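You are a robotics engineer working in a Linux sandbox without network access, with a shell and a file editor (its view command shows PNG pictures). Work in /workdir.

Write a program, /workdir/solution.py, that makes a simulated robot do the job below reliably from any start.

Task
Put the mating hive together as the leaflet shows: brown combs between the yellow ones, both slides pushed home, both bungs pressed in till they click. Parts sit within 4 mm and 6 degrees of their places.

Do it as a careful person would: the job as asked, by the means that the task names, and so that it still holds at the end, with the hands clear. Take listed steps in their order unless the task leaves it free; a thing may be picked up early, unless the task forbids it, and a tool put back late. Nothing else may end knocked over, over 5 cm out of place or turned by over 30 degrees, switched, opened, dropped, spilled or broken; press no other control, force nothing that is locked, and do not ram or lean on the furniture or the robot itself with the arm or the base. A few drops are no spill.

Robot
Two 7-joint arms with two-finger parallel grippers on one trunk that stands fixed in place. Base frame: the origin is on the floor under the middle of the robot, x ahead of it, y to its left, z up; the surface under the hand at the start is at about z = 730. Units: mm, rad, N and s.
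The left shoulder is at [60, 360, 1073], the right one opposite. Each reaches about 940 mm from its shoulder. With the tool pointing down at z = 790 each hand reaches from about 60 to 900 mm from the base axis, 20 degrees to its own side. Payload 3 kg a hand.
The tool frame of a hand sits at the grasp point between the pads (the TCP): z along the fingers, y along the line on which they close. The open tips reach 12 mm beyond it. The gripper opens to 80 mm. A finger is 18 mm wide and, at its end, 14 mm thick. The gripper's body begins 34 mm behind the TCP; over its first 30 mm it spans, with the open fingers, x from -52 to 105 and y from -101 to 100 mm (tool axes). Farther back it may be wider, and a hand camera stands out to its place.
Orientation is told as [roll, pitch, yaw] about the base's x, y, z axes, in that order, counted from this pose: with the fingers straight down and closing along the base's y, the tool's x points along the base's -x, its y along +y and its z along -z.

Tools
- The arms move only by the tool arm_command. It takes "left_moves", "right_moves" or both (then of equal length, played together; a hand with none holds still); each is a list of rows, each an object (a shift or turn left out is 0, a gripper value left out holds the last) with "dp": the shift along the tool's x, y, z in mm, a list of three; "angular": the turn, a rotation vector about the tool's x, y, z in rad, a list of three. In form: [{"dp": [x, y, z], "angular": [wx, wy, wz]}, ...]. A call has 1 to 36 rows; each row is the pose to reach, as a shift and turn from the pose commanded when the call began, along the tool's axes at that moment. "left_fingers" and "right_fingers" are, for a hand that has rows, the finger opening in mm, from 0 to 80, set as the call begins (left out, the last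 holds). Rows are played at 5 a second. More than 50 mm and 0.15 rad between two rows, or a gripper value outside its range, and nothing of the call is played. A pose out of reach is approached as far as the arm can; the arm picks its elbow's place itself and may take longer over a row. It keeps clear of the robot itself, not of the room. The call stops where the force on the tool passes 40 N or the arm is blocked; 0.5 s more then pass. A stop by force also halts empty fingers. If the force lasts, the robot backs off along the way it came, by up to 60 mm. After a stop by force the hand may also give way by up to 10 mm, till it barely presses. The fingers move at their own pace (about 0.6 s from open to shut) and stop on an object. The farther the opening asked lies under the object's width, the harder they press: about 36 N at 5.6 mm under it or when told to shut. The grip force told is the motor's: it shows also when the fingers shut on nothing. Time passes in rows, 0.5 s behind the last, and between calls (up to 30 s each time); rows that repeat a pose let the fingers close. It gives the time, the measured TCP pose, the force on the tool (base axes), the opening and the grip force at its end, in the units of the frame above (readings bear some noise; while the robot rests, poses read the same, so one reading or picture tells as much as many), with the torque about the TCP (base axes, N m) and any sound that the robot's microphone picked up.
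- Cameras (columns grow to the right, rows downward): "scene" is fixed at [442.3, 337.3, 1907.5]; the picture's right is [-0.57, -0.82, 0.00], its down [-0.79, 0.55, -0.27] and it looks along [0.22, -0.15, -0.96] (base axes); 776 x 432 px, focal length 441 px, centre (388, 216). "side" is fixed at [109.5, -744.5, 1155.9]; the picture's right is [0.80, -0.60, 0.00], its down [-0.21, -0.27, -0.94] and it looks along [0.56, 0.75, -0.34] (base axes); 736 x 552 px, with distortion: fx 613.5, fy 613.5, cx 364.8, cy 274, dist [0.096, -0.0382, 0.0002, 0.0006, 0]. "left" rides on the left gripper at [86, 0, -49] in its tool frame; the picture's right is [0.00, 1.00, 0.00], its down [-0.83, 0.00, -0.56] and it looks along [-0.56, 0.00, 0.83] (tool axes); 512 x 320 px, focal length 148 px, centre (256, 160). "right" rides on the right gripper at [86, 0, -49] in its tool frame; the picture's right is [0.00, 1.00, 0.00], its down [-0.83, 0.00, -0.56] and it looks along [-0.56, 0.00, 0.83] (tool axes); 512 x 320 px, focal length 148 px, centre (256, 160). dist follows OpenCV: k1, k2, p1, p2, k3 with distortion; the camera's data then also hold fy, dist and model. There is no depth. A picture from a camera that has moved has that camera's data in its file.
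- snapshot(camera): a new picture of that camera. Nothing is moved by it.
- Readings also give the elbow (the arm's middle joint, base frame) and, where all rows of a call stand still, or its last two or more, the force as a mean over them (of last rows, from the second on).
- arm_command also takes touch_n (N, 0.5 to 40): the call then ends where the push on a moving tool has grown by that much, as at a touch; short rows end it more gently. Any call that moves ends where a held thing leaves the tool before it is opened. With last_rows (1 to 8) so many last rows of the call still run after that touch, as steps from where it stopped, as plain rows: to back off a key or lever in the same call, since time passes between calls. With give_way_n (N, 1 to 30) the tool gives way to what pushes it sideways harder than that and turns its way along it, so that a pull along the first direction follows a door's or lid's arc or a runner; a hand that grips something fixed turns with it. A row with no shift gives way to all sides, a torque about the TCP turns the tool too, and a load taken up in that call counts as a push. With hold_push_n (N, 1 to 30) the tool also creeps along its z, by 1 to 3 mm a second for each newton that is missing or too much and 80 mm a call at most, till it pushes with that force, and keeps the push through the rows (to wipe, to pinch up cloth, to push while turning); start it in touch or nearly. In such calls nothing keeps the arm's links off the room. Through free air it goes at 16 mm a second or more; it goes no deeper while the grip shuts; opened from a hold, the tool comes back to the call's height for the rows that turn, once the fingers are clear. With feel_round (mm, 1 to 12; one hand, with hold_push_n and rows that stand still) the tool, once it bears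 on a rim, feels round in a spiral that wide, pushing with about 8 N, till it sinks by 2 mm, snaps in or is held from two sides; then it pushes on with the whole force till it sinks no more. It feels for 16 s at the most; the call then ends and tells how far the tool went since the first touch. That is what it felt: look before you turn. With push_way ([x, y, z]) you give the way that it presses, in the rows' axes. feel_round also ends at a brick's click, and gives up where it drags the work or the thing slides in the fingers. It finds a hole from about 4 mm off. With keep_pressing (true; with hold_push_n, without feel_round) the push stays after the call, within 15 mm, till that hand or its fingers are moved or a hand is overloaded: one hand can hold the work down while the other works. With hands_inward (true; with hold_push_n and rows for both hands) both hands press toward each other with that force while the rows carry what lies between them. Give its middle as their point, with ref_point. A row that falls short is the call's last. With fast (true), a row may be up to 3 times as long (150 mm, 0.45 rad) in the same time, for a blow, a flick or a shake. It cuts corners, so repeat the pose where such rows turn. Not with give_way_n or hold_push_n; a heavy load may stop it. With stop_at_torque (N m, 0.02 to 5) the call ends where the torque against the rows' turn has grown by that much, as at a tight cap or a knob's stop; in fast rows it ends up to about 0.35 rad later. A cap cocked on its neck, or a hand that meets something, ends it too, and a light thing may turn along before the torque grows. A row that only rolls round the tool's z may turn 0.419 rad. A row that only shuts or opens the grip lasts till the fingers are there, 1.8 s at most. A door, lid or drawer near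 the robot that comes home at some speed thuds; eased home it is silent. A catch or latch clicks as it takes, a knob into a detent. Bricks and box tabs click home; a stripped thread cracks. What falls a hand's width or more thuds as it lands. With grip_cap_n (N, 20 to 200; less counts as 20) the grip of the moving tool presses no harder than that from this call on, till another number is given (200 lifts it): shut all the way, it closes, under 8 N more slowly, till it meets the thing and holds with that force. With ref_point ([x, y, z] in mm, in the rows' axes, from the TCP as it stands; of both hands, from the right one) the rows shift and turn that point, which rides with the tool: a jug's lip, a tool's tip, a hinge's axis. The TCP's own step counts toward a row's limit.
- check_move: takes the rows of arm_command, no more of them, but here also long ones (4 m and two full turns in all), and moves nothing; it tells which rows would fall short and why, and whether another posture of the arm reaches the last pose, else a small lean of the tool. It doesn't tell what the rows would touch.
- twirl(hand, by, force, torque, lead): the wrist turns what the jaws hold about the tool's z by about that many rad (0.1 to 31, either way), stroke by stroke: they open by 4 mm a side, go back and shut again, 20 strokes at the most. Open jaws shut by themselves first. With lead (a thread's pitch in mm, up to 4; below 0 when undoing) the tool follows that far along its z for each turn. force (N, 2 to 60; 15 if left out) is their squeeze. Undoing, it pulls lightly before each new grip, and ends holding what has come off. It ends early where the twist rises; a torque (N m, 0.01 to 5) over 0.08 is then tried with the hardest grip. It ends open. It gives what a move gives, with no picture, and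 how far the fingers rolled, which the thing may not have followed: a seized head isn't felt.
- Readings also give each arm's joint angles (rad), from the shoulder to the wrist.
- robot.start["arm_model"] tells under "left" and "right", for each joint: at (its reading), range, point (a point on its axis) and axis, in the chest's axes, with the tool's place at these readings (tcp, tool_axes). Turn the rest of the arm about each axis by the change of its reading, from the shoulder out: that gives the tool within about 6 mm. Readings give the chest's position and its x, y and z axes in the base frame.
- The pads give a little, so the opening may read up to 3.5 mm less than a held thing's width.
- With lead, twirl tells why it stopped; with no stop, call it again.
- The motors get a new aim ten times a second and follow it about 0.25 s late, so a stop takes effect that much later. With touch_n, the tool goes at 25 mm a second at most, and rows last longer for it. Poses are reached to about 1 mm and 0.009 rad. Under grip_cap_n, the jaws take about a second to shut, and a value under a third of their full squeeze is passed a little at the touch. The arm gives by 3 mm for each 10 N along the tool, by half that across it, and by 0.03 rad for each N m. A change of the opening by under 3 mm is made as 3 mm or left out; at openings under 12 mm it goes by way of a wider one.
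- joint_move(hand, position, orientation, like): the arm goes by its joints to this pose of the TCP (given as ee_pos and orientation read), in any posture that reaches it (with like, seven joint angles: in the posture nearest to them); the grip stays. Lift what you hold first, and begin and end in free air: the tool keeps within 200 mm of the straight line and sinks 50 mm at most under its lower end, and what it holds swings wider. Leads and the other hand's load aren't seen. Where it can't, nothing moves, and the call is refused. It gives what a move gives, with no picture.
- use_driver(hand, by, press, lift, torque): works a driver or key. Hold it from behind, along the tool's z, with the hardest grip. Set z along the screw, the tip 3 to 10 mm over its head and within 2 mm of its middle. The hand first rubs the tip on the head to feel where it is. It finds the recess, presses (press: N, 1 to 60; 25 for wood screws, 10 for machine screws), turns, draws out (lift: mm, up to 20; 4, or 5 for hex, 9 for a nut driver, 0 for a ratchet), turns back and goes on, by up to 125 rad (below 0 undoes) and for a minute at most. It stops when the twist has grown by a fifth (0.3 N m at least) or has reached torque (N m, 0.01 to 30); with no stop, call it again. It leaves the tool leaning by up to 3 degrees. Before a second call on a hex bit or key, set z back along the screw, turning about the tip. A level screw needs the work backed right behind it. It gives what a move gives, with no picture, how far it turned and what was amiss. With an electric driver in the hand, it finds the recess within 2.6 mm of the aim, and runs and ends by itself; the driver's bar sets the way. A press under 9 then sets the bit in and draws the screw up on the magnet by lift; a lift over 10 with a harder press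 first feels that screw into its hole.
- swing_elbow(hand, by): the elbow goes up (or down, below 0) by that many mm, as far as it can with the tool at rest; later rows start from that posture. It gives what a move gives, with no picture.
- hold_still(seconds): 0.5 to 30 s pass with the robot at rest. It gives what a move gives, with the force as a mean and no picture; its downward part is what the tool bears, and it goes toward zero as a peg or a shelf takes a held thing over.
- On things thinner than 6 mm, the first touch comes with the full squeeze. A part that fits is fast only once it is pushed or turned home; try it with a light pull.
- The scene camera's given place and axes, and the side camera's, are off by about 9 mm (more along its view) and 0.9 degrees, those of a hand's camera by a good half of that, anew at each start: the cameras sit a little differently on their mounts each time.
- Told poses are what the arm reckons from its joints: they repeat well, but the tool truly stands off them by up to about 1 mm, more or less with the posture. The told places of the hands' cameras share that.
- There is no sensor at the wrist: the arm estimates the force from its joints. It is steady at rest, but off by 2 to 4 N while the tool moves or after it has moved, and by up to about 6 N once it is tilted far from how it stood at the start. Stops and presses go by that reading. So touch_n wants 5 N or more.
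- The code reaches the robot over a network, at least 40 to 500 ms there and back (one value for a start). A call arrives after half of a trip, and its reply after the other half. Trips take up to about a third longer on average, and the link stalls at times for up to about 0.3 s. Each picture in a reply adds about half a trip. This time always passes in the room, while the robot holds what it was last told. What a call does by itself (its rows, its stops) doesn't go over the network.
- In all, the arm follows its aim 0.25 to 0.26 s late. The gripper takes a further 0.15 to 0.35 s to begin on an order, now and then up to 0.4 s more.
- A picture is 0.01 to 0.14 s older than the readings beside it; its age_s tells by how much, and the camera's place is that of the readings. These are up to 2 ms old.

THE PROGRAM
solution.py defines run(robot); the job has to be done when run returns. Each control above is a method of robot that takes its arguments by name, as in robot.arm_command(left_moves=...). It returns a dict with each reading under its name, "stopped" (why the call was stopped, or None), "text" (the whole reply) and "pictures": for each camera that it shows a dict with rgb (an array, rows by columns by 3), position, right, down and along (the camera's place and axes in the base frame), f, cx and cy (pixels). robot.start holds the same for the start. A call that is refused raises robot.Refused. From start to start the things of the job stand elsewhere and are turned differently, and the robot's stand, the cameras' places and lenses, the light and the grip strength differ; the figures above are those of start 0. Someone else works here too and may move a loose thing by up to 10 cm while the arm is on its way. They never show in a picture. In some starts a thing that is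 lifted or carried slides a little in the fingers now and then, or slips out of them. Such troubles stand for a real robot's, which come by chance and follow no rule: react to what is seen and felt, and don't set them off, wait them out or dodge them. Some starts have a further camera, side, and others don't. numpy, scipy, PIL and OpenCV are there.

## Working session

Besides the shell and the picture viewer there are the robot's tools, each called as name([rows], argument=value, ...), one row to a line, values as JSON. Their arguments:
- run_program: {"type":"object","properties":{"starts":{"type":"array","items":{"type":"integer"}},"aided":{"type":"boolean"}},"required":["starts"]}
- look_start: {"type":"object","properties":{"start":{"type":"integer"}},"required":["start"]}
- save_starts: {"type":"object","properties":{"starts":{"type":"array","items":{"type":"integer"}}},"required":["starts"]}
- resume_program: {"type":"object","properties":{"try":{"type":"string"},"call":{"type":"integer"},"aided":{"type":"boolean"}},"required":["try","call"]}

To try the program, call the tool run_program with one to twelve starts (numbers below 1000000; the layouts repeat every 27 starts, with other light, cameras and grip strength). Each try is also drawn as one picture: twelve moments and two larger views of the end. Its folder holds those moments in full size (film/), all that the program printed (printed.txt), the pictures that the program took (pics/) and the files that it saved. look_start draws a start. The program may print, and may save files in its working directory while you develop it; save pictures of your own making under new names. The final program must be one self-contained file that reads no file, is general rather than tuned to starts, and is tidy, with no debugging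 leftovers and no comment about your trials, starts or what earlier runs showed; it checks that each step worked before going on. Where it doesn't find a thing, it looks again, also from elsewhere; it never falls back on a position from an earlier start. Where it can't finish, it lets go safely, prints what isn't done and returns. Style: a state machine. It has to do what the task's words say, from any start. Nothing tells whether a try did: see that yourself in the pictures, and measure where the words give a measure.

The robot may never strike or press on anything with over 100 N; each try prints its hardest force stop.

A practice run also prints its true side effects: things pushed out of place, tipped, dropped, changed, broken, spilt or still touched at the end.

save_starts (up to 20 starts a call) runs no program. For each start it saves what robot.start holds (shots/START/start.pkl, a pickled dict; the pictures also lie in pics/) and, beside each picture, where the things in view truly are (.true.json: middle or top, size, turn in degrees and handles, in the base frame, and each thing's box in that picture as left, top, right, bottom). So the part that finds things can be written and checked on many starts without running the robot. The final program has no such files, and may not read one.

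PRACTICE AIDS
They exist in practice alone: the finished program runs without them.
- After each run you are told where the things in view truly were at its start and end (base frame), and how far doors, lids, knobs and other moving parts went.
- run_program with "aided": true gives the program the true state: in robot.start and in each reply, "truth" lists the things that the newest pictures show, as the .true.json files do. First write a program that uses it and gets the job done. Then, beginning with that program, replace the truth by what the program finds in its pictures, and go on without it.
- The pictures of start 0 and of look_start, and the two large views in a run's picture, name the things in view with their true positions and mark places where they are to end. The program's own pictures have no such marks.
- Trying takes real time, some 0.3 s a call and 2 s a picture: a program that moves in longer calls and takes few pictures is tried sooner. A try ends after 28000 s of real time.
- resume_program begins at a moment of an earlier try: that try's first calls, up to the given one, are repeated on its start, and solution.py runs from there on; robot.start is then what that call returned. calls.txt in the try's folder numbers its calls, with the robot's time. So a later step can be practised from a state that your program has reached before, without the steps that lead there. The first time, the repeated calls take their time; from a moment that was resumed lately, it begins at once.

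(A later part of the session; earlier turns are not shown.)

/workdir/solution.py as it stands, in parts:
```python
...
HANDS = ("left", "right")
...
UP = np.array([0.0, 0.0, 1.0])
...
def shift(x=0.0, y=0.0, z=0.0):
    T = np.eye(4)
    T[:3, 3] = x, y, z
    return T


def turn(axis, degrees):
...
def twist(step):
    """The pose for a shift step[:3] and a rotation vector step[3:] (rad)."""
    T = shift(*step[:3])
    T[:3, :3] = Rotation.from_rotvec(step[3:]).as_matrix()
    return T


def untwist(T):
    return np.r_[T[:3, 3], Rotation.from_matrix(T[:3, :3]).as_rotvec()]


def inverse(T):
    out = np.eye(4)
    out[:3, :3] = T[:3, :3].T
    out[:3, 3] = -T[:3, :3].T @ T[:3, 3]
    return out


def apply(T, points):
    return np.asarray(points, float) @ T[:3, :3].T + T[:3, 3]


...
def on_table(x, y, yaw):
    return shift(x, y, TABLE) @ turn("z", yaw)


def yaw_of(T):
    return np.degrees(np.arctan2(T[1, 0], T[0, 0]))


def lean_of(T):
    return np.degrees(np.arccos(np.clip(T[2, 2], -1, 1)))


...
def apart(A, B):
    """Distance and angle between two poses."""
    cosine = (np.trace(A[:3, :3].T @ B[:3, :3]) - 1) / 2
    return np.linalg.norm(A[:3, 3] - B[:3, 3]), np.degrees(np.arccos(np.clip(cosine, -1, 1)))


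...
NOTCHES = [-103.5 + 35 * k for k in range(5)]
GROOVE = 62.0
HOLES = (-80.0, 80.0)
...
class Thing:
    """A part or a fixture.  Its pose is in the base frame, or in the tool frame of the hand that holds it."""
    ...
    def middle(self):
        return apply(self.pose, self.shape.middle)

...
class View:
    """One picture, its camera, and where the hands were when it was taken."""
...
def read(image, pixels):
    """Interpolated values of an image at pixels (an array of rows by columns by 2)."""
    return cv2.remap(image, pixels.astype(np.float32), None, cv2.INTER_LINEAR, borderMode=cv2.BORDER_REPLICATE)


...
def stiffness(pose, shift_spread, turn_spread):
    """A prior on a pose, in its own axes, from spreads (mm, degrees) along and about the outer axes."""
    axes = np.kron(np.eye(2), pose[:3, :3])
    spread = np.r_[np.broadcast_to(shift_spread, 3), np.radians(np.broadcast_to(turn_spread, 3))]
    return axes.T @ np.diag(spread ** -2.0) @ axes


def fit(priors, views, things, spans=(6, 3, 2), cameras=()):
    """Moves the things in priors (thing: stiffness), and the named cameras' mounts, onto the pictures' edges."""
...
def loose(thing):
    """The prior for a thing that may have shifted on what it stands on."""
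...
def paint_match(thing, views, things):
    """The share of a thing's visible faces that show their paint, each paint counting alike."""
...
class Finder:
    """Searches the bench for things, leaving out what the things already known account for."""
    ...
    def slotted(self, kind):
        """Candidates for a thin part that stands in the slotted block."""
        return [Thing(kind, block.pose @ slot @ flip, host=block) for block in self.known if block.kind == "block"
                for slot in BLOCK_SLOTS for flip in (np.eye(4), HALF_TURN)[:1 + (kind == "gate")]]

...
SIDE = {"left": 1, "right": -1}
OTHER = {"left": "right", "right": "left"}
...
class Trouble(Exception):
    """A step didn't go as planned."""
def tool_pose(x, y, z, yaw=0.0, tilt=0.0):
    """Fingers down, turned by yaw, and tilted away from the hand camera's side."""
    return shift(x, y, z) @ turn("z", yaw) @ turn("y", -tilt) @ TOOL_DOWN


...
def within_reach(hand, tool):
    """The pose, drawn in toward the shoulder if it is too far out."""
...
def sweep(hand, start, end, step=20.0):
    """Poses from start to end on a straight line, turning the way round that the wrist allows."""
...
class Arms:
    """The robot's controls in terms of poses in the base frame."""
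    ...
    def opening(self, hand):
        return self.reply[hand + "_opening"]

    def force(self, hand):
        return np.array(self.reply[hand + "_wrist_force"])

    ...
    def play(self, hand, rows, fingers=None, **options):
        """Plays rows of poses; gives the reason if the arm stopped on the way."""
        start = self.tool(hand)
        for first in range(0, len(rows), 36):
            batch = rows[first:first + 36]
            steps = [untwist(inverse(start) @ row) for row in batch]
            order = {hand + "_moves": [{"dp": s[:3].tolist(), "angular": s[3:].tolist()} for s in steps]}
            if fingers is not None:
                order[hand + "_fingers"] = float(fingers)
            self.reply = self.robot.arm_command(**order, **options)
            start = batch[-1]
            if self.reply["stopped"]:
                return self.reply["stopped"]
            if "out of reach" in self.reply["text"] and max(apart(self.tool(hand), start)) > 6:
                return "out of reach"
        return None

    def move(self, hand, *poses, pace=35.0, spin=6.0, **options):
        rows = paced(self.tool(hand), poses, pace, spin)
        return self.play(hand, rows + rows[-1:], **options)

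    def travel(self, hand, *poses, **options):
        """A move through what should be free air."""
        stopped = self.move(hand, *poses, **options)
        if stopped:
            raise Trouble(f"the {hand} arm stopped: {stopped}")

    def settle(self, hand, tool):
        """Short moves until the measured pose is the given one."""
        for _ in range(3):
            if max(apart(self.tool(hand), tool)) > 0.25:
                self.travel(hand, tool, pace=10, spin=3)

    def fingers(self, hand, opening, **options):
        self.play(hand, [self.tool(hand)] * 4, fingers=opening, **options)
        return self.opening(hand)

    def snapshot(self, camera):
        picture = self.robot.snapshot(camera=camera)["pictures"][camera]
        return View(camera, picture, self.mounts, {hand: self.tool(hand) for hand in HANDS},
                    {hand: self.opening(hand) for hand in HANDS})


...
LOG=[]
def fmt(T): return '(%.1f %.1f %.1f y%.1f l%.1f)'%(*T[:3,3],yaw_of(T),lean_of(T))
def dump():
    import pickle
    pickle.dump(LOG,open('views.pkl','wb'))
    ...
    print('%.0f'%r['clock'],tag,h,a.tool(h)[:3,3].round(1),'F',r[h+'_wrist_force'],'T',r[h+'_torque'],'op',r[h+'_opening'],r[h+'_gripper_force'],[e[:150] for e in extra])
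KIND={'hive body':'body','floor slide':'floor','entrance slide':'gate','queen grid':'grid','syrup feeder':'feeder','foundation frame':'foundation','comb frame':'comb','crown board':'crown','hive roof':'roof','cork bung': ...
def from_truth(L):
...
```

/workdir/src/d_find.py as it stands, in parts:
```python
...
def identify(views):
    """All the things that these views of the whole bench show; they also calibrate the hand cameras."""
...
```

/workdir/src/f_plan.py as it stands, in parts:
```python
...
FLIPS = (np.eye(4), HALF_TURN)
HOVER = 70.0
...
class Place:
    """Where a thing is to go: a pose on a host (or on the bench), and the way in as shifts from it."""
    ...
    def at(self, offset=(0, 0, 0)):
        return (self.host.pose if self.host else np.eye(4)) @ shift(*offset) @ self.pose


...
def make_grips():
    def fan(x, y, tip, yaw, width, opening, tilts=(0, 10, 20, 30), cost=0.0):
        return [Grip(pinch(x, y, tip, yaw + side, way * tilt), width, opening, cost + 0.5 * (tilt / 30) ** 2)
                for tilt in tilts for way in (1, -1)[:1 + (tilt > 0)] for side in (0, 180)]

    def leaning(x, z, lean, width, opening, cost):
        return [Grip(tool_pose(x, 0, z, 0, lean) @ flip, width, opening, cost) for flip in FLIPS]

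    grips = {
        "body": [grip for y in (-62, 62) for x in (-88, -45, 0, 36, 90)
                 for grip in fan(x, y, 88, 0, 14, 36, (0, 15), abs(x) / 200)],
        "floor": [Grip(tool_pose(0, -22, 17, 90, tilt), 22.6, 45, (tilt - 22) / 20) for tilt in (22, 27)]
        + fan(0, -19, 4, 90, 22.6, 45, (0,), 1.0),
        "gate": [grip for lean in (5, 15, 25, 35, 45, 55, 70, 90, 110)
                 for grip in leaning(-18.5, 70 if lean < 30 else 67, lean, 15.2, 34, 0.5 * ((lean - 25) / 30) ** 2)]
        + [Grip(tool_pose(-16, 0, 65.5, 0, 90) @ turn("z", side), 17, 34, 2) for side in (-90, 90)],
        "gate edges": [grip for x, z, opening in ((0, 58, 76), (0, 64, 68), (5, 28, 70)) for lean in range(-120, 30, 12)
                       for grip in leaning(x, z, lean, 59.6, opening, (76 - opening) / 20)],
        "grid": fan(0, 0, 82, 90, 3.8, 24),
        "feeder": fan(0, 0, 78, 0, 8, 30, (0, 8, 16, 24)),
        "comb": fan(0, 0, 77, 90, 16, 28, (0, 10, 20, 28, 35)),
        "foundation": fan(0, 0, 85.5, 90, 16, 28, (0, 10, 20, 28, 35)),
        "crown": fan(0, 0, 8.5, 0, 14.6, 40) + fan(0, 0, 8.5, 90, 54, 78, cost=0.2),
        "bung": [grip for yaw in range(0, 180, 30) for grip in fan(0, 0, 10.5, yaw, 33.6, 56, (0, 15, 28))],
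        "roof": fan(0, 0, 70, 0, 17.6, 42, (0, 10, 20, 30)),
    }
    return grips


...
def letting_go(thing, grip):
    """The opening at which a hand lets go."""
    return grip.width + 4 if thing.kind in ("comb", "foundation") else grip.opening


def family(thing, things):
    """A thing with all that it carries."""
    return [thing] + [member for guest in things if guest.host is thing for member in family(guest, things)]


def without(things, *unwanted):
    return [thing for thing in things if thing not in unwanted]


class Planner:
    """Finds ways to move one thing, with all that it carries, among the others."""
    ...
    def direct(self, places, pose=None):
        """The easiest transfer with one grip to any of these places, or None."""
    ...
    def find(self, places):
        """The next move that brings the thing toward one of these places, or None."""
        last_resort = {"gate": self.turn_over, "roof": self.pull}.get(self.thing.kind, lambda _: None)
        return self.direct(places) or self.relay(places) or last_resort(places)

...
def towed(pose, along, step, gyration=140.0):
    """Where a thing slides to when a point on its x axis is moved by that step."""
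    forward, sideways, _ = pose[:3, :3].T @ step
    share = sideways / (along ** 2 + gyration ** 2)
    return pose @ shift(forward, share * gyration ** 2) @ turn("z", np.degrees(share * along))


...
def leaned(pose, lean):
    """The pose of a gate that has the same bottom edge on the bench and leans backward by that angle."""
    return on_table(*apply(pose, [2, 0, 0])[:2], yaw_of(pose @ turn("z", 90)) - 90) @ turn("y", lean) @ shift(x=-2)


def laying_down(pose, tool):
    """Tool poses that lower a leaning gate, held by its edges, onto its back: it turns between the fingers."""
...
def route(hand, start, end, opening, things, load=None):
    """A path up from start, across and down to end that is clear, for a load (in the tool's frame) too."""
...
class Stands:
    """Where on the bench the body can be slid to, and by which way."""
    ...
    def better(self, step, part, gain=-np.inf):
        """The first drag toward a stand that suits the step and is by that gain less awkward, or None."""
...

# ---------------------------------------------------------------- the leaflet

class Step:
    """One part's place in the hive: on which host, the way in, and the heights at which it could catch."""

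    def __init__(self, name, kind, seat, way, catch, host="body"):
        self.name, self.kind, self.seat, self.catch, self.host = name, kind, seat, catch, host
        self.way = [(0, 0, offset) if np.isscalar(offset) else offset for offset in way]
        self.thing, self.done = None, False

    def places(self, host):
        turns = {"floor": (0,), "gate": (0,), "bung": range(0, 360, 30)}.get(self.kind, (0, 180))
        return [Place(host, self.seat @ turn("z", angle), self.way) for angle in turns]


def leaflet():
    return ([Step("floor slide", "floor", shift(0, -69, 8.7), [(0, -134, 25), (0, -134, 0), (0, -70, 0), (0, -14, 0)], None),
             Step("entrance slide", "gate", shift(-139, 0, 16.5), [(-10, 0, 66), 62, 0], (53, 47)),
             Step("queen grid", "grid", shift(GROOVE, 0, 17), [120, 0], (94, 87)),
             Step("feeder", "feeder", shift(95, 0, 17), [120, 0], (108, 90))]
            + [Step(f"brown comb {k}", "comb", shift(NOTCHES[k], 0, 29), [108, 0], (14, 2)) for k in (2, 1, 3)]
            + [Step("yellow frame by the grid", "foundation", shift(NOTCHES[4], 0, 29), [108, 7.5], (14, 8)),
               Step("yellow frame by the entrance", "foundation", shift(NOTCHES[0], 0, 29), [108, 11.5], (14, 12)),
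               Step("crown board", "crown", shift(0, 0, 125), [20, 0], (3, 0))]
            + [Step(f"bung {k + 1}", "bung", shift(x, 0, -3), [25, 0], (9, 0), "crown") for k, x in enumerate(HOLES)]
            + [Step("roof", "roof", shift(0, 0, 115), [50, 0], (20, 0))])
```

View /workdir/start0/pics/000_side.png

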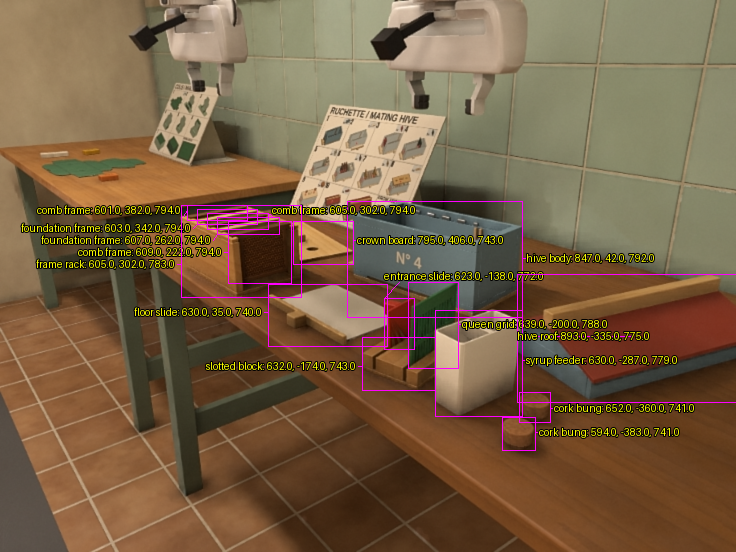

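```bash
cd /workdir && python - <<'E'
import re
s=open('src/f_plan.py').read()
i=s.index('# ---------------------------------------------------------------- the leaflet')
s=s[:i]+'''# ---------------------------------------------------------------- the leaflet

class Step:
    """One part's place in the hive: on which host, the way in, and from where to where on it the part could catch."""

    def __init__(self, name, kind, seat, way, catch, host="body", outward=UP):
        self.name, self.kind, self.seat, self.catch, self.host = name, kind, seat, catch, host
        self.outward = np.array(outward, float)
        self.way = [self.outward * offset if np.isscalar(offset) else offset for offset in way]
        self.thing, self.done, self.setbacks = None, False, 0

    def places(self, host):
        turns = {"floor": (0,), "gate": (0,), "bung": range(0, 360, 30)}.get(self.kind, (0, 180))
        return [Place(host, self.seat @ turn("z", angle), self.way) for angle in turns]


def leaflet():
    return ([Step("floor slide", "floor", shift(0, -69, 8.7), [(0, -134, 25), 134, 70, 14], (128, 118), outward=(0, -1, 0)),
             Step("entrance slide", "gate", shift(-139, 0, 16.5), [(-10, 0, 66), 62, 0], (53, 47)),
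             Step("queen grid", "grid", shift(GROOVE, 0, 17), [120, 0], (94, 87)),
             Step("feeder", "feeder", shift(95, 0, 17), [120, 0], (108, 90))]
            + [Step(f"brown comb {k}", "comb", shift(NOTCHES[k], 0, 29), [108, 0], (14, 2)) for k in (2, 1, 3)]
            + [Step("yellow frame by the grid", "foundation", shift(NOTCHES[4], 0, 29), [108, 7.5], (14, 8)),
               Step("yellow frame by the entrance", "foundation", shift(NOTCHES[0], 0, 29), [108, 11.5], (14, 12)),
               Step("crown board", "crown", shift(0, 0, 125), [20, 0], (3, 2))]
            + [Step(f"bung {k + 1}", "bung", shift(x, 0, -3), [25, 0], (9, 7), "crown") for k, x in enumerate(HOLES)]
            + [Step("roof", "roof", shift(0, 0, 115), [50, 0], (17, 8))])
'''
open('src/f_plan.py','w').write(s)
E
cat > src/g_bench.py <<'E'


# ----------------------------------------------------------------- the bench

class Lost(Exception):
    """A thing isn't where it was thought to be."""

    def __init__(self, thing):
        super().__init__(f"the {thing.kind} isn't where it was")
        self.thing = thing


def in_fingers(thing):
    """The prior for a held thing: it can slide and turn only in the plane of the pads."""
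    return stiffness(thing.pose, (3, 0.4, 3), (0.5, 3, 0.5))


def gripped(pose, grip):
    """The pose in the tool's frame that a thing at that pose takes when the jaws shut on it."""
    slack = untwist(pose @ grip.pose) * [1, 0, 1, 0, 1, 0]
    return twist(slack) @ inverse(grip.pose)


class Bench:
    """What is known of the things on the bench."""

    def __init__(self):
        self.things = []

    def all(self, kind):
        return [thing for thing in self.things if thing.kind == kind]

    @property
    def standing(self):
        return [thing for thing in self.things if not thing.hand]

    def relocate(self, thing, pose):
        """Puts a thing at that pose; what it carries goes along."""
        moved = pose @ inverse(thing.pose)
        for member in family(thing, self.things):
            member.pose = moved @ member.pose

    def measure(self, thing, views, spans=(6, 3, 2)):
        """Corrects the pose of a thing from these views; raises Lost if they don't show it."""
        before = thing.pose
        fit({thing: in_fingers(thing) if thing.hand else loose(thing)}, views, self.things, spans)
        thing.paint = paint_match(thing, views, self.things)
        after, thing.pose = thing.pose, before
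        if thing.match < 0.3 or thing.paint < 0.25:
            raise Lost(thing)
        self.relocate(thing, after)

    def locate(self, thing, views, spans=(6, 3, 2)):
        """Measures a thing after what it stands on."""
        if thing.host:
            self.locate(thing.host, views, spans)
        self.measure(thing, views, (3, 2) if thing.host else spans)

    def find_again(self, thing, views, radius):
        """Searches these views for a lost thing, within that radius of where it was."""
        finder = Finder(views, without(self.standing, *family(thing, self.things)))
        found = finder.find(thing.kind, np.r_[thing.middle[:2], radius])
        if found:
            flips = FLIPS if thing.kind in ("rack", "block", "crown") else FLIPS[:1]
            self.relocate(thing, min((found.pose @ flip for flip in flips), key=lambda pose: apart(pose, thing.pose)[1]))
            thing.rests, thing.host = found.rests, found.host
        return bool(found)
E
cat > src/h_job.py <<'E'


# ---------------------------------------------------------- the state machine

VANTAGES = [(600, 300, 1080, 0, -15), (690, 170, 1060, -35, -5), (790, 300, 1050, 0, 3), (700, 400, 1050, -90, -15),
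            (690, 500, 1060, 30, -8)]
PARKING = (490, 400, 1060, -50, 15)
PATIENCE = 8
NUDGES = np.array([(0, 0), (0, 0), (1, 0), (0, 1), (-1, 0), (0, -1), (1.5, 1.5), (-1.5, 1.5), (-1.5, -1.5), (1.5, -1.5)])


def vantage(hand, x, y, z, yaw, tilt):
    return tool_pose(x, y * SIDE[hand], z, yaw * SIDE[hand], tilt)


def poking(point, tool):
    """The pose, turned like tool, that has the lowest edge of the shut fingertips at that point."""
    edge = apply(tool, [-9.5 * np.clip(10 * tool[2, 0], -1, 1), 0, 12])
    return shift(*(point - edge)) @ tool


class State(Enum):
    SURVEY = auto()
    CHOOSE = auto()
    PLAN = auto()
    APPROACH = auto()
    GRIP = auto()
    DRAG = auto()
    CARRY = auto()
    SET_DOWN = auto()
    INSERT = auto()
    RELEASE = auto()
    PRESS = auto()
    CHECK = auto()
    PULL = auto()
    SEARCH = auto()
    RECOVER = auto()
    FINISH = auto()
    END = auto()


class Job:
    """Each state is a method of the same name that gives the next state."""

    def __init__(self, robot):
        self.arms, self.bench, self.steps = Arms(robot), Bench(), leaflet()
        self.step, self.move, self.lost = self.steps[0], None, None

    def run(self, state=State.SURVEY):
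        while state is not State.END:
            try:
                state = getattr(self, state.name.lower())()
            except (Trouble, Lost) as setback:
                print(f"{self.step.name}: {setback}")
                self.step.setbacks += 1
                self.lost = getattr(setback, "thing", None)
                state = State.FINISH if self.step.setbacks > PATIENCE else State.RECOVER

    # Helpers

    def go(self, hand, end, opening, **options):
        """Takes a hand, with what it holds, to a pose by a clear route."""
        arms = self.arms
        load = next((thing for thing in self.bench.things if thing.hand == hand), None)
        if max(apart(arms.tool(hand), end)) < 1 and (load or abs(arms.opening(hand) - opening) < 3):
            return
        path = route(hand, arms.tool(hand), end, max(opening, arms.opening(hand)), self.bench.standing, load)
        if path is None:
            raise Trouble("no clear route")
        arms.travel(hand, *path, fingers=None if load else opening, **options)

    def park(self, hand):
        self.go(hand, vantage(hand, *PARKING), 80)

    def look(self):
        return [self.arms.snapshot(hand) for hand in HANDS]

    def tour(self, vantages):
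        views = []
        for hand in HANDS:
            for spot in vantages:
                self.arms.travel(hand, *sweep(hand, self.arms.tool(hand), vantage(hand, *spot)), fingers=80)
                views.append(self.arms.snapshot(hand))
            self.arms.travel(hand, *sweep(hand, self.arms.tool(hand), vantage(hand, *PARKING)))
        return views

    def holding(self, offset):
        """The tool pose that has the held thing at that offset from its place."""
        return self.move.place.at(offset) @ inverse(self.move.thing.pose)

    def offset(self):
        """The offset of the thing in hand from its place."""
        thing, hand, _, place, _ = self.move
        return place.host.pose[:3, :3].T @ (self.arms.tool(hand) @ thing.pose - place.at())[:3, 3]

    def watch(self):
        """Measures the thing in hand and its host in the same pictures."""
        views = self.look()
        self.bench.measure(self.move.thing, views, (5, 3, 2))
        self.bench.measure(self.move.place.host, views, (5, 3, 2))

    def align(self, offset):
        for _ in range(3):
            self.arms.settle(self.move.hand, self.holding(offset))
            self.watch()
            if max(apart(self.arms.tool(self.move.hand), self.holding(offset))) < 0.5:
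                break
        self.arms.settle(self.move.hand, self.holding(offset))

    def let_go(self, thing, opening, host=None):
        hand = thing.hand
        thing.pose, thing.hand, thing.host, thing.rests = self.arms.tool(hand) @ thing.pose, None, host, host is None
        self.arms.fingers(hand, opening)

    def rise(self, hand, height=HOVER):
        tool = self.arms.tool(hand)
        self.arms.travel(hand, shift(z=min(height, 25)) @ tool, within_reach(hand, shift(z=height) @ tool), pace=15)

    # States

    def survey(self):
        self.bench.things = identify(self.tour(VANTAGES))
        return State.CHOOSE

    def choose(self):
        step = next((step for step in self.steps if not step.done), None)
        if step is None:
            return State.FINISH
        self.step = step
        return State.PLAN

    def plan(self):
        step, things = self.step, self.bench.things
        used = [other.thing for other in self.steps]
        parts = [step.thing] if step.thing else without(self.bench.all(step.kind), *used)
        body, places = self.bench.all("body")[0], step.places(self.bench.all(step.host)[0])
        planners = [Planner(part, things) for part in parts]
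        ideas = ([lambda: step.kind == "grid" and Stands(body, things).better(step, parts[0], 1.5)]
                 + [lambda planner=planner: planner.direct(places) for planner in planners]
                 + [lambda: planners[0].find(places), lambda: Stands(body, things).better(step, parts[0])])
        self.move = next(filter(None, (idea() for idea in ideas)), None)
        if self.move is None:
            raise Trouble("no way to do it")
        return State.PULL if isinstance(self.move, Pull) else State.APPROACH

    def approach(self):
        thing, hand, grip, _, _ = self.move
        planned = thing.pose
        self.park(OTHER[hand])
        self.go(hand, shift(z=HOVER) @ thing.pose @ grip.pose, grip.opening)
        self.bench.locate(thing, self.look())
        return State.PLAN if max(apart(planned, thing.pose)) > 5 else State.GRIP

    def grip(self):
        thing, hand, grip, _, track = self.move
        arms = self.arms
        arms.travel(hand, shift(z=28) @ thing.pose @ grip.pose, pace=15)
        self.bench.locate(thing, [arms.snapshot(hand)], (4, 2))
        arms.settle(hand, shift(z=28) @ thing.pose @ grip.pose)
        arms.travel(hand, thing.pose @ grip.pose, pace=3, touch_n=9)
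        arms.settle(hand, thing.pose @ grip.pose)
        if abs(arms.fingers(hand, 0) - grip.width) > 3.5:
            raise Trouble("the fingers didn't close on the part")
        if track:
            return State.DRAG
        thing.pose = gripped(inverse(arms.tool(hand)) @ thing.pose, grip)
        thing.hand, thing.host, thing.rests = hand, None, False
        return State.CARRY

    def drag(self):
        thing, hand, grip, _, track = self.move
        try:
            self.arms.travel(hand, *(pose @ grip.pose for pose in track), pace=10, spin=2.5)
        finally:
            reached = self.arms.tool(hand) @ inverse(grip.pose)
            self.bench.relocate(thing, on_table(*reached[:2, 3], yaw_of(reached)))
        self.arms.fingers(hand, grip.opening)
        self.rise(hand)
        self.bench.measure(thing, self.look(), (10, 6, 3, 2))
        return State.PLAN

    def carry(self):
        thing, hand, grip, place, _ = self.move
        self.arms.travel(hand, shift(z=22) @ self.arms.tool(hand), pace=5)
        self.go(hand, self.holding(place.way[0]), grip.width, pace=25, spin=5)
        return State.INSERT if place.host else State.SET_DOWN

    def set_down(self):
        thing, hand, grip, place, _ = self.move
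        self.bench.measure(thing, self.look())
        self.arms.settle(hand, self.holding((0, 0, 5)))
        self.arms.move(hand, self.holding((0, 0, -1)), pace=1.2, touch_n=7)
        if place.leaning:
            self.arms.travel(hand, *laying_down(place.pose, self.arms.tool(hand)), pace=4, spin=3)
        self.let_go(thing, grip.opening)
        thing.pose = leaned(place.pose, 90) if place.leaning else place.pose
        self.rise(hand)
        self.bench.measure(thing, self.look(), (8, 5, 3, 2))
        return State.PLAN

    def insert(self):
        thing, hand, grip, place, _ = self.move
        step, arms = self.step, self.arms
        first, last = step.catch
        end = place.way[-1] @ step.outward
        self.watch()
        across = np.array([(0, 0, 1), (0, 0, 0)]) if step.kind == "floor" else np.eye(3)[:2]
        before = step.outward * (first + 4)
        arms.settle(hand, self.holding(place.way[0]))
        arms.travel(hand, *map(self.holding, [*place.way[1:-1][:1], before]), pace=5, touch_n=9)
        for nudge in NUDGES @ across:
            self.align(before + nudge)
            touched = arms.move(hand, self.holding(step.outward * last + nudge), pace=1.5, touch_n=8)
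            if touched:
                arms.travel(hand, shift(*place.host.pose[:3, :3] @ step.outward * 3) @ arms.tool(hand), pace=2)
            self.watch()
            if not touched and self.offset() @ step.outward < last + 2.5:
                break
        else:
            raise Trouble("it doesn't go in")
        if last > end + 8:
            arms.travel(hand, self.holding(step.outward * (end + 6)), pace=5, touch_n=10)
            self.watch()
        arms.move(hand, self.holding(step.outward * (end if end else -1.5)), pace=1.2, touch_n=7)
        return State.RELEASE

    def release(self):
        thing, hand, grip, place, _ = self.move
        self.step.thing = thing
        self.let_go(thing, letting_go(thing, grip), place.host)
        self.rise(hand, 45)
        return State.PRESS if thing.kind in ("floor", "bung") else State.CHECK

    def press(self):
        thing, hand, grip, place, _ = self.move
        arms = self.arms
        if thing.kind == "floor":
            def pushing(y, z=0):
                return place.at((0, y, z)) @ tool_pose(0, -45.8, 17, 90, 30)

            arms.travel(hand, pushing(-26, 45), fingers=0, pace=15)
            arms.travel(hand, pushing(-26), pace=5, touch_n=9)
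            arms.move(hand, pushing(3), pace=2, touch_n=12)
            arms.travel(hand, pushing(-10), pushing(-10, 45), pace=8)
            self.bench.relocate(place.host, place.host.pose @ shift(y=2))
        else:
            top = apply(place.at(), [0, 0, thing.shape.high[2]])
            tool = arms.tool(hand)
            arms.fingers(hand, 0)
            arms.travel(hand, poking(top + 12 * UP, tool), pace=10)
            arms.move(hand, poking(top - 14 * UP, tool), pace=1.5, touch_n=32)
            self.rise(hand, 50)
        arms.fingers(hand, 80 if thing.kind == "floor" else grip.opening)
        return State.CHECK

    def check(self):
        thing, hand, grip, place, _ = self.move
        views = self.look()
        thing.pose = place.at()
        self.bench.locate(thing, views)
        print("   miss", untwist(inverse(place.at()) @ thing.pose).round(2))
        self.step.done = True
        return State.CHOOSE

    def pull(self):
        thing, hand, press, way = self.move
        self.park(OTHER[hand])
        planned = thing.pose
        self.go(hand, shift(z=HOVER) @ press, 0)
        self.bench.measure(thing, self.look())
        if max(apart(planned, thing.pose)) > 5:
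            return State.PLAN
        press = thing.pose @ inverse(planned) @ press
        self.arms.travel(hand, press, pace=12)
        if not self.arms.move(hand, shift(z=-12) @ press, pace=1.2, touch_n=7):
            raise Lost(thing)
        start = self.arms.tool(hand)
        self.arms.move(hand, shift(*way) @ start, pace=6, hold_push_n=12, push_way=(start[:3, :3].T @ -UP).tolist())
        along, pose = apply(inverse(thing.pose), press[:3, 3])[0], thing.pose
        for _ in range(8):
            pose = towed(pose, along, (self.arms.tool(hand) - start)[:3, 3] / 8)
        thing.pose = pose
        self.rise(hand)
        self.bench.measure(thing, self.look(), (12, 6, 3, 2))
        return State.PLAN

    def recover(self):
        for thing in self.bench.things:
            if thing.hand:
                return State.FINISH
        if self.move:
            self.arms.fingers(self.move.hand, min(self.arms.opening(self.move.hand) + 12, 80))
            self.rise(self.move.hand)
        return State.SEARCH if self.lost else State.PLAN

    def search(self):
        if not self.bench.find_again(self.lost, self.tour(VANTAGES), 200):
            raise Lost(self.lost)
        return State.PLAN

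    def finish(self):
        for step in self.steps:
            if not step.done:
                print("Not done:", step.name)
        for hand in HANDS:
            if not any(thing.hand == hand for thing in self.bench.things):
                self.park(hand)
        return State.END
E
cat > src/z_run.py <<'E'


def run(robot):
    Job(robot).run()
E
cat > dev/dbg2.py <<'E'

# ---- development harness
import sys,pickle,time,json,os,traceback
KIND={'hive body':'body','floor slide':'floor','entrance slide':'gate','queen grid':'grid','syrup feeder':'feeder','foundation frame':'foundation','comb frame':'comb','crown board':'crown','hive roof':'roof','cork bung':'bung','slotted block':'block','frame rack':'rack'}
class D: n=0;log=[];truth=[];job=None;clock=0;base=0;last={}
def fmt(T): return '(%.1f %.1f %.1f y%.1f l%.1f)'%(*T[:3,3],yaw_of(T),lean_of(T))
def freeze(things): return [(t.kind,t.pose,t.rests,things.index(t.host) if t.host in things else None,t.hand) for t in things]
def thaw(L):
    th=[Thing(k,p,r) for k,p,r,_,_ in L]
    for t,e in zip(th,L): t.host=None if e[3] is None else th[e[3]];t.hand=e[4]
    return th
class Spy:
    def __init__(s,robot): s.r=robot;s.start=robot.start;s.Refused=robot.Refused
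    def __getattr__(s,name):
        def call(**k):
            D.n+=1;r=getattr(s.r,name)(**k);D.clock=r.get('clock',D.clock)
            L=r.get('truth');L=L['things'] if isinstance(L,dict) else L
            if name=='snapshot' and L:
                if D.last.get('n')!=D.n-1:D.truth=[]
                D.truth+=[t for t in L if t not in D.truth];D.last['n']=D.n
            if name=='arm_command':
                h='left' if 'left_moves' in k else 'right'
                ex=[l[:170] for l in r['text'].splitlines() if not l.startswith(('left_','right_','clock','chest','left j','right j')) and l.strip()]
                o={a:b for a,b in k.items() if 'moves' not in a and a!='push_way'}
                print('     #%d %.0fs %s %dr %s %s F%s op%.1f'%(D.n,D.clock,h[0],len(k[h+'_moves']),o or '',r[h+'_ee_pos'],r[h+'_wrist_force'],r[h+'_opening']),ex or '')
            return r
        return call
_snap=Arms.snapshot
def snapshot(self,camera):
    v=_snap(self,camera)
    e=dict(camera=camera,told=v.told,f=v.f,centre=v.centre,tools=v.tools,openings=v.openings,rgb=v.raw,mounts=dict(v.mounts),clock=D.clock,call=D.n,truth=list(D.truth),things=freeze(D.job.bench.things))
    os.makedirs('views',exist_ok=True);pickle.dump(e,open('views/%d.pkl'%D.n,'wb'));v.n=D.n
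    return v
Arms.snapshot=snapshot
_vi=View.__init__
def vi(self,camera,picture,*a):
    _vi(self,camera,picture,*a);self.raw=picture['rgb']
View.__init__=vi
def versus(t,pose):
    m=apply(pose,t.shape.middle);c=[u for u in D.truth if KIND.get(u['name'])==t.kind]
    if not c:return ''
    u=min(c,key=lambda u:np.linalg.norm(m-u['centre']))
    return 'err%s yaw%d/%d tilt%d'%((m-u['centre']).round(1),yaw_of(pose),u['yaw'],u['tilt'])
_me=Bench.measure
def measure(self,t,views,*a,**k):
    b=t.pose
    try: return _me(self,t,views,*a,**k)
    finally:
        d=apply(t.pose,t.shape.middle)-apply(b,t.shape.middle)
        print('   see v%s %s%s m%.2f p%.2f n%d d%s %.1fdeg %s'%([v.n for v in views][-2:],t.kind,'(held)'*bool(t.hand),t.match,t.paint,t.seen,d.round(1),apart(b,t.pose)[1],versus(t,views[0].place(t))))
Bench.measure=measure
def wrap_state(st):
    f=getattr(Job,st.name.lower())
    def g(self):
        print('%s [%s] #%d %.0fs cpu%.0f'%(st.name,self.step.name,D.n,D.clock,time.process_time()))
        if st is State.PLAN:
            th=self.bench.things;os.makedirs('state',exist_ok=True)
            pickle.dump(dict(things=freeze(th),steps=[(th.index(s.thing) if s.thing in th else None,s.done) for s in self.steps],mounts=dict(self.arms.mounts)),open('state/%d.pkl'%D.n,'wb'))
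            if CFG.get('stop')==self.step.name:return State.END
        r=f(self)
        if st is State.PLAN and isinstance(self.move,Transfer):
            m=self.move;print('   plan',m.thing.kind,m.hand,fmt(m.thing.pose),'->',fmt(m.place.at()),'grip',m.grip.pose[:3,3].round(),'tilt %.0f'%(180-lean_of(m.place.at()@m.grip.pose)))
        if st is State.SURVEY:
            for t in self.bench.things:print('   ',t.kind,fmt(t.pose),'m%.2f p%.2f'%(t.match,t.paint),versus(t,t.pose))
        return r
    setattr(Job,st.name.lower(),g)
for _s in State:
    if _s is not State.END:wrap_state(_s)
def run(robot):
    sys.stdout=open('log.txt','w',buffering=1);np.set_printoptions(suppress=True,linewidth=200)
    job=D.job=Job(Spy(robot));state=State.SURVEY
    if CFG.get('resume') and robot.start['clock']>1:
        d,n=CFG['resume'];D.n=n;S=pickle.load(open('/workdir/%s/state/%d.pkl'%(d,n),'rb'))
        th=job.bench.things=thaw(S['things']);job.arms.mounts.update(S['mounts']);state=State.CHOOSE
        for s,(i,done) in zip(job.steps,S['steps']):s.thing=None if i is None else th[i];s.done=done
    try: job.run(state)
    except Exception: print(traceback.format_exc())
E
cat > mk2 <<'E'
#!/bin/bash
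# ./mk2 "dict(resume=('runs/016_start0',80),stop='feeder')"
cd /workdir; (cat src/[a-y]*.py; echo; echo "CFG=${1:-dict()}"; cat dev/dbg2.py) > solution.py; python -m py_compile solution.py
E
chmod +x mk2; ./mk2
```

```text
(no output)
```

run_program(starts=[0], aided=true)

```text
start 0: the program ran to its end; ended at 880 s after 425 calls; force stops 0; side effects: none; picture: runs/016_start0/film.png
truly, at the start (base frame, mm): hive body middle [847.0, 42.0, 792.0], turned -81.0 degrees; floor slide middle [630.0, 35.0, 740.0], turned -88.0 degrees; entrance slide middle [623.0, -138.0, 772.0], turned -76.0 degrees; queen grid middle [639.0, -200.0, 788.0], turned -76.0 degrees; syrup feeder middle [630.0, -287.0, 779.0], turned -91.0 degrees; foundation frame middle [607.0, 262.0, 794.0], turned -87.0 degrees; comb frame middle [601.0, 382.0, 794.0], turned -87.0 degrees; comb frame middle [605.0, 302.0, 794.0], turned -87.0 degrees; comb frame middle [609.0, 222.0, 794.0], turned -87.0 degrees; foundation frame middle [603.0, 342.0, 794.0], turned -87.0 degrees; crown board middle [795.0, 406.0, 743.0], turned -99.0 degrees; hive roof middle [893.0, -335.0, 775.0], turned -13.0 degrees; cork bung middle [594.0, -383.0, 741.0], turned -19.0 degrees; cork bung middle [652.0, -360.0, 741.0], turned -16.0 degrees; slotted block middle [632.0, -174.0, 743.0], turned -76.0 degrees; frame rack middle [605.0, 302.0, 783.0], turned -87.0 degrees
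truly, at the end (base frame, mm): hive body middle [758.0, 26.0, 792.0], turned -80.0 degrees; floor slide middle [733.0, 4.0, 748.0], turned -79.0 degrees; entrance slide middle [735.0, 156.0, 785.0], turned -80.0 degrees; queen grid middle [772.0, -51.0, 800.0], turned 100.0 degrees; syrup feeder middle [778.0, -87.0, 797.0], turned -81.0 degrees; foundation frame middle [607.0, 262.0, 794.0], turned -87.0 degrees; comb frame middle [601.0, 382.0, 794.0], turned -87.0 degrees; comb frame middle [605.0, 302.0, 794.0], turned -87.0 degrees; comb frame middle [609.0, 222.0, 794.0], turned -87.0 degrees; foundation frame middle [603.0, 342.0, 794.0], turned -87.0 degrees; crown board middle [795.0, 406.0, 743.0], turned -99.0 degrees; hive roof middle [893.0, -335.0, 775.0], turned -13.0 degrees; cork bung middle [594.0, -383.0, 741.0], turned -19.0 degrees; cork bung middle [652.0, -360.0, 741.0], turned -16.0 degrees; frame rack middle [605.0, 302.0, 783.0], turned -87.0 degrees; slotted block middle [633.0, -174.0, 743.0], turned -76.0 degrees
```

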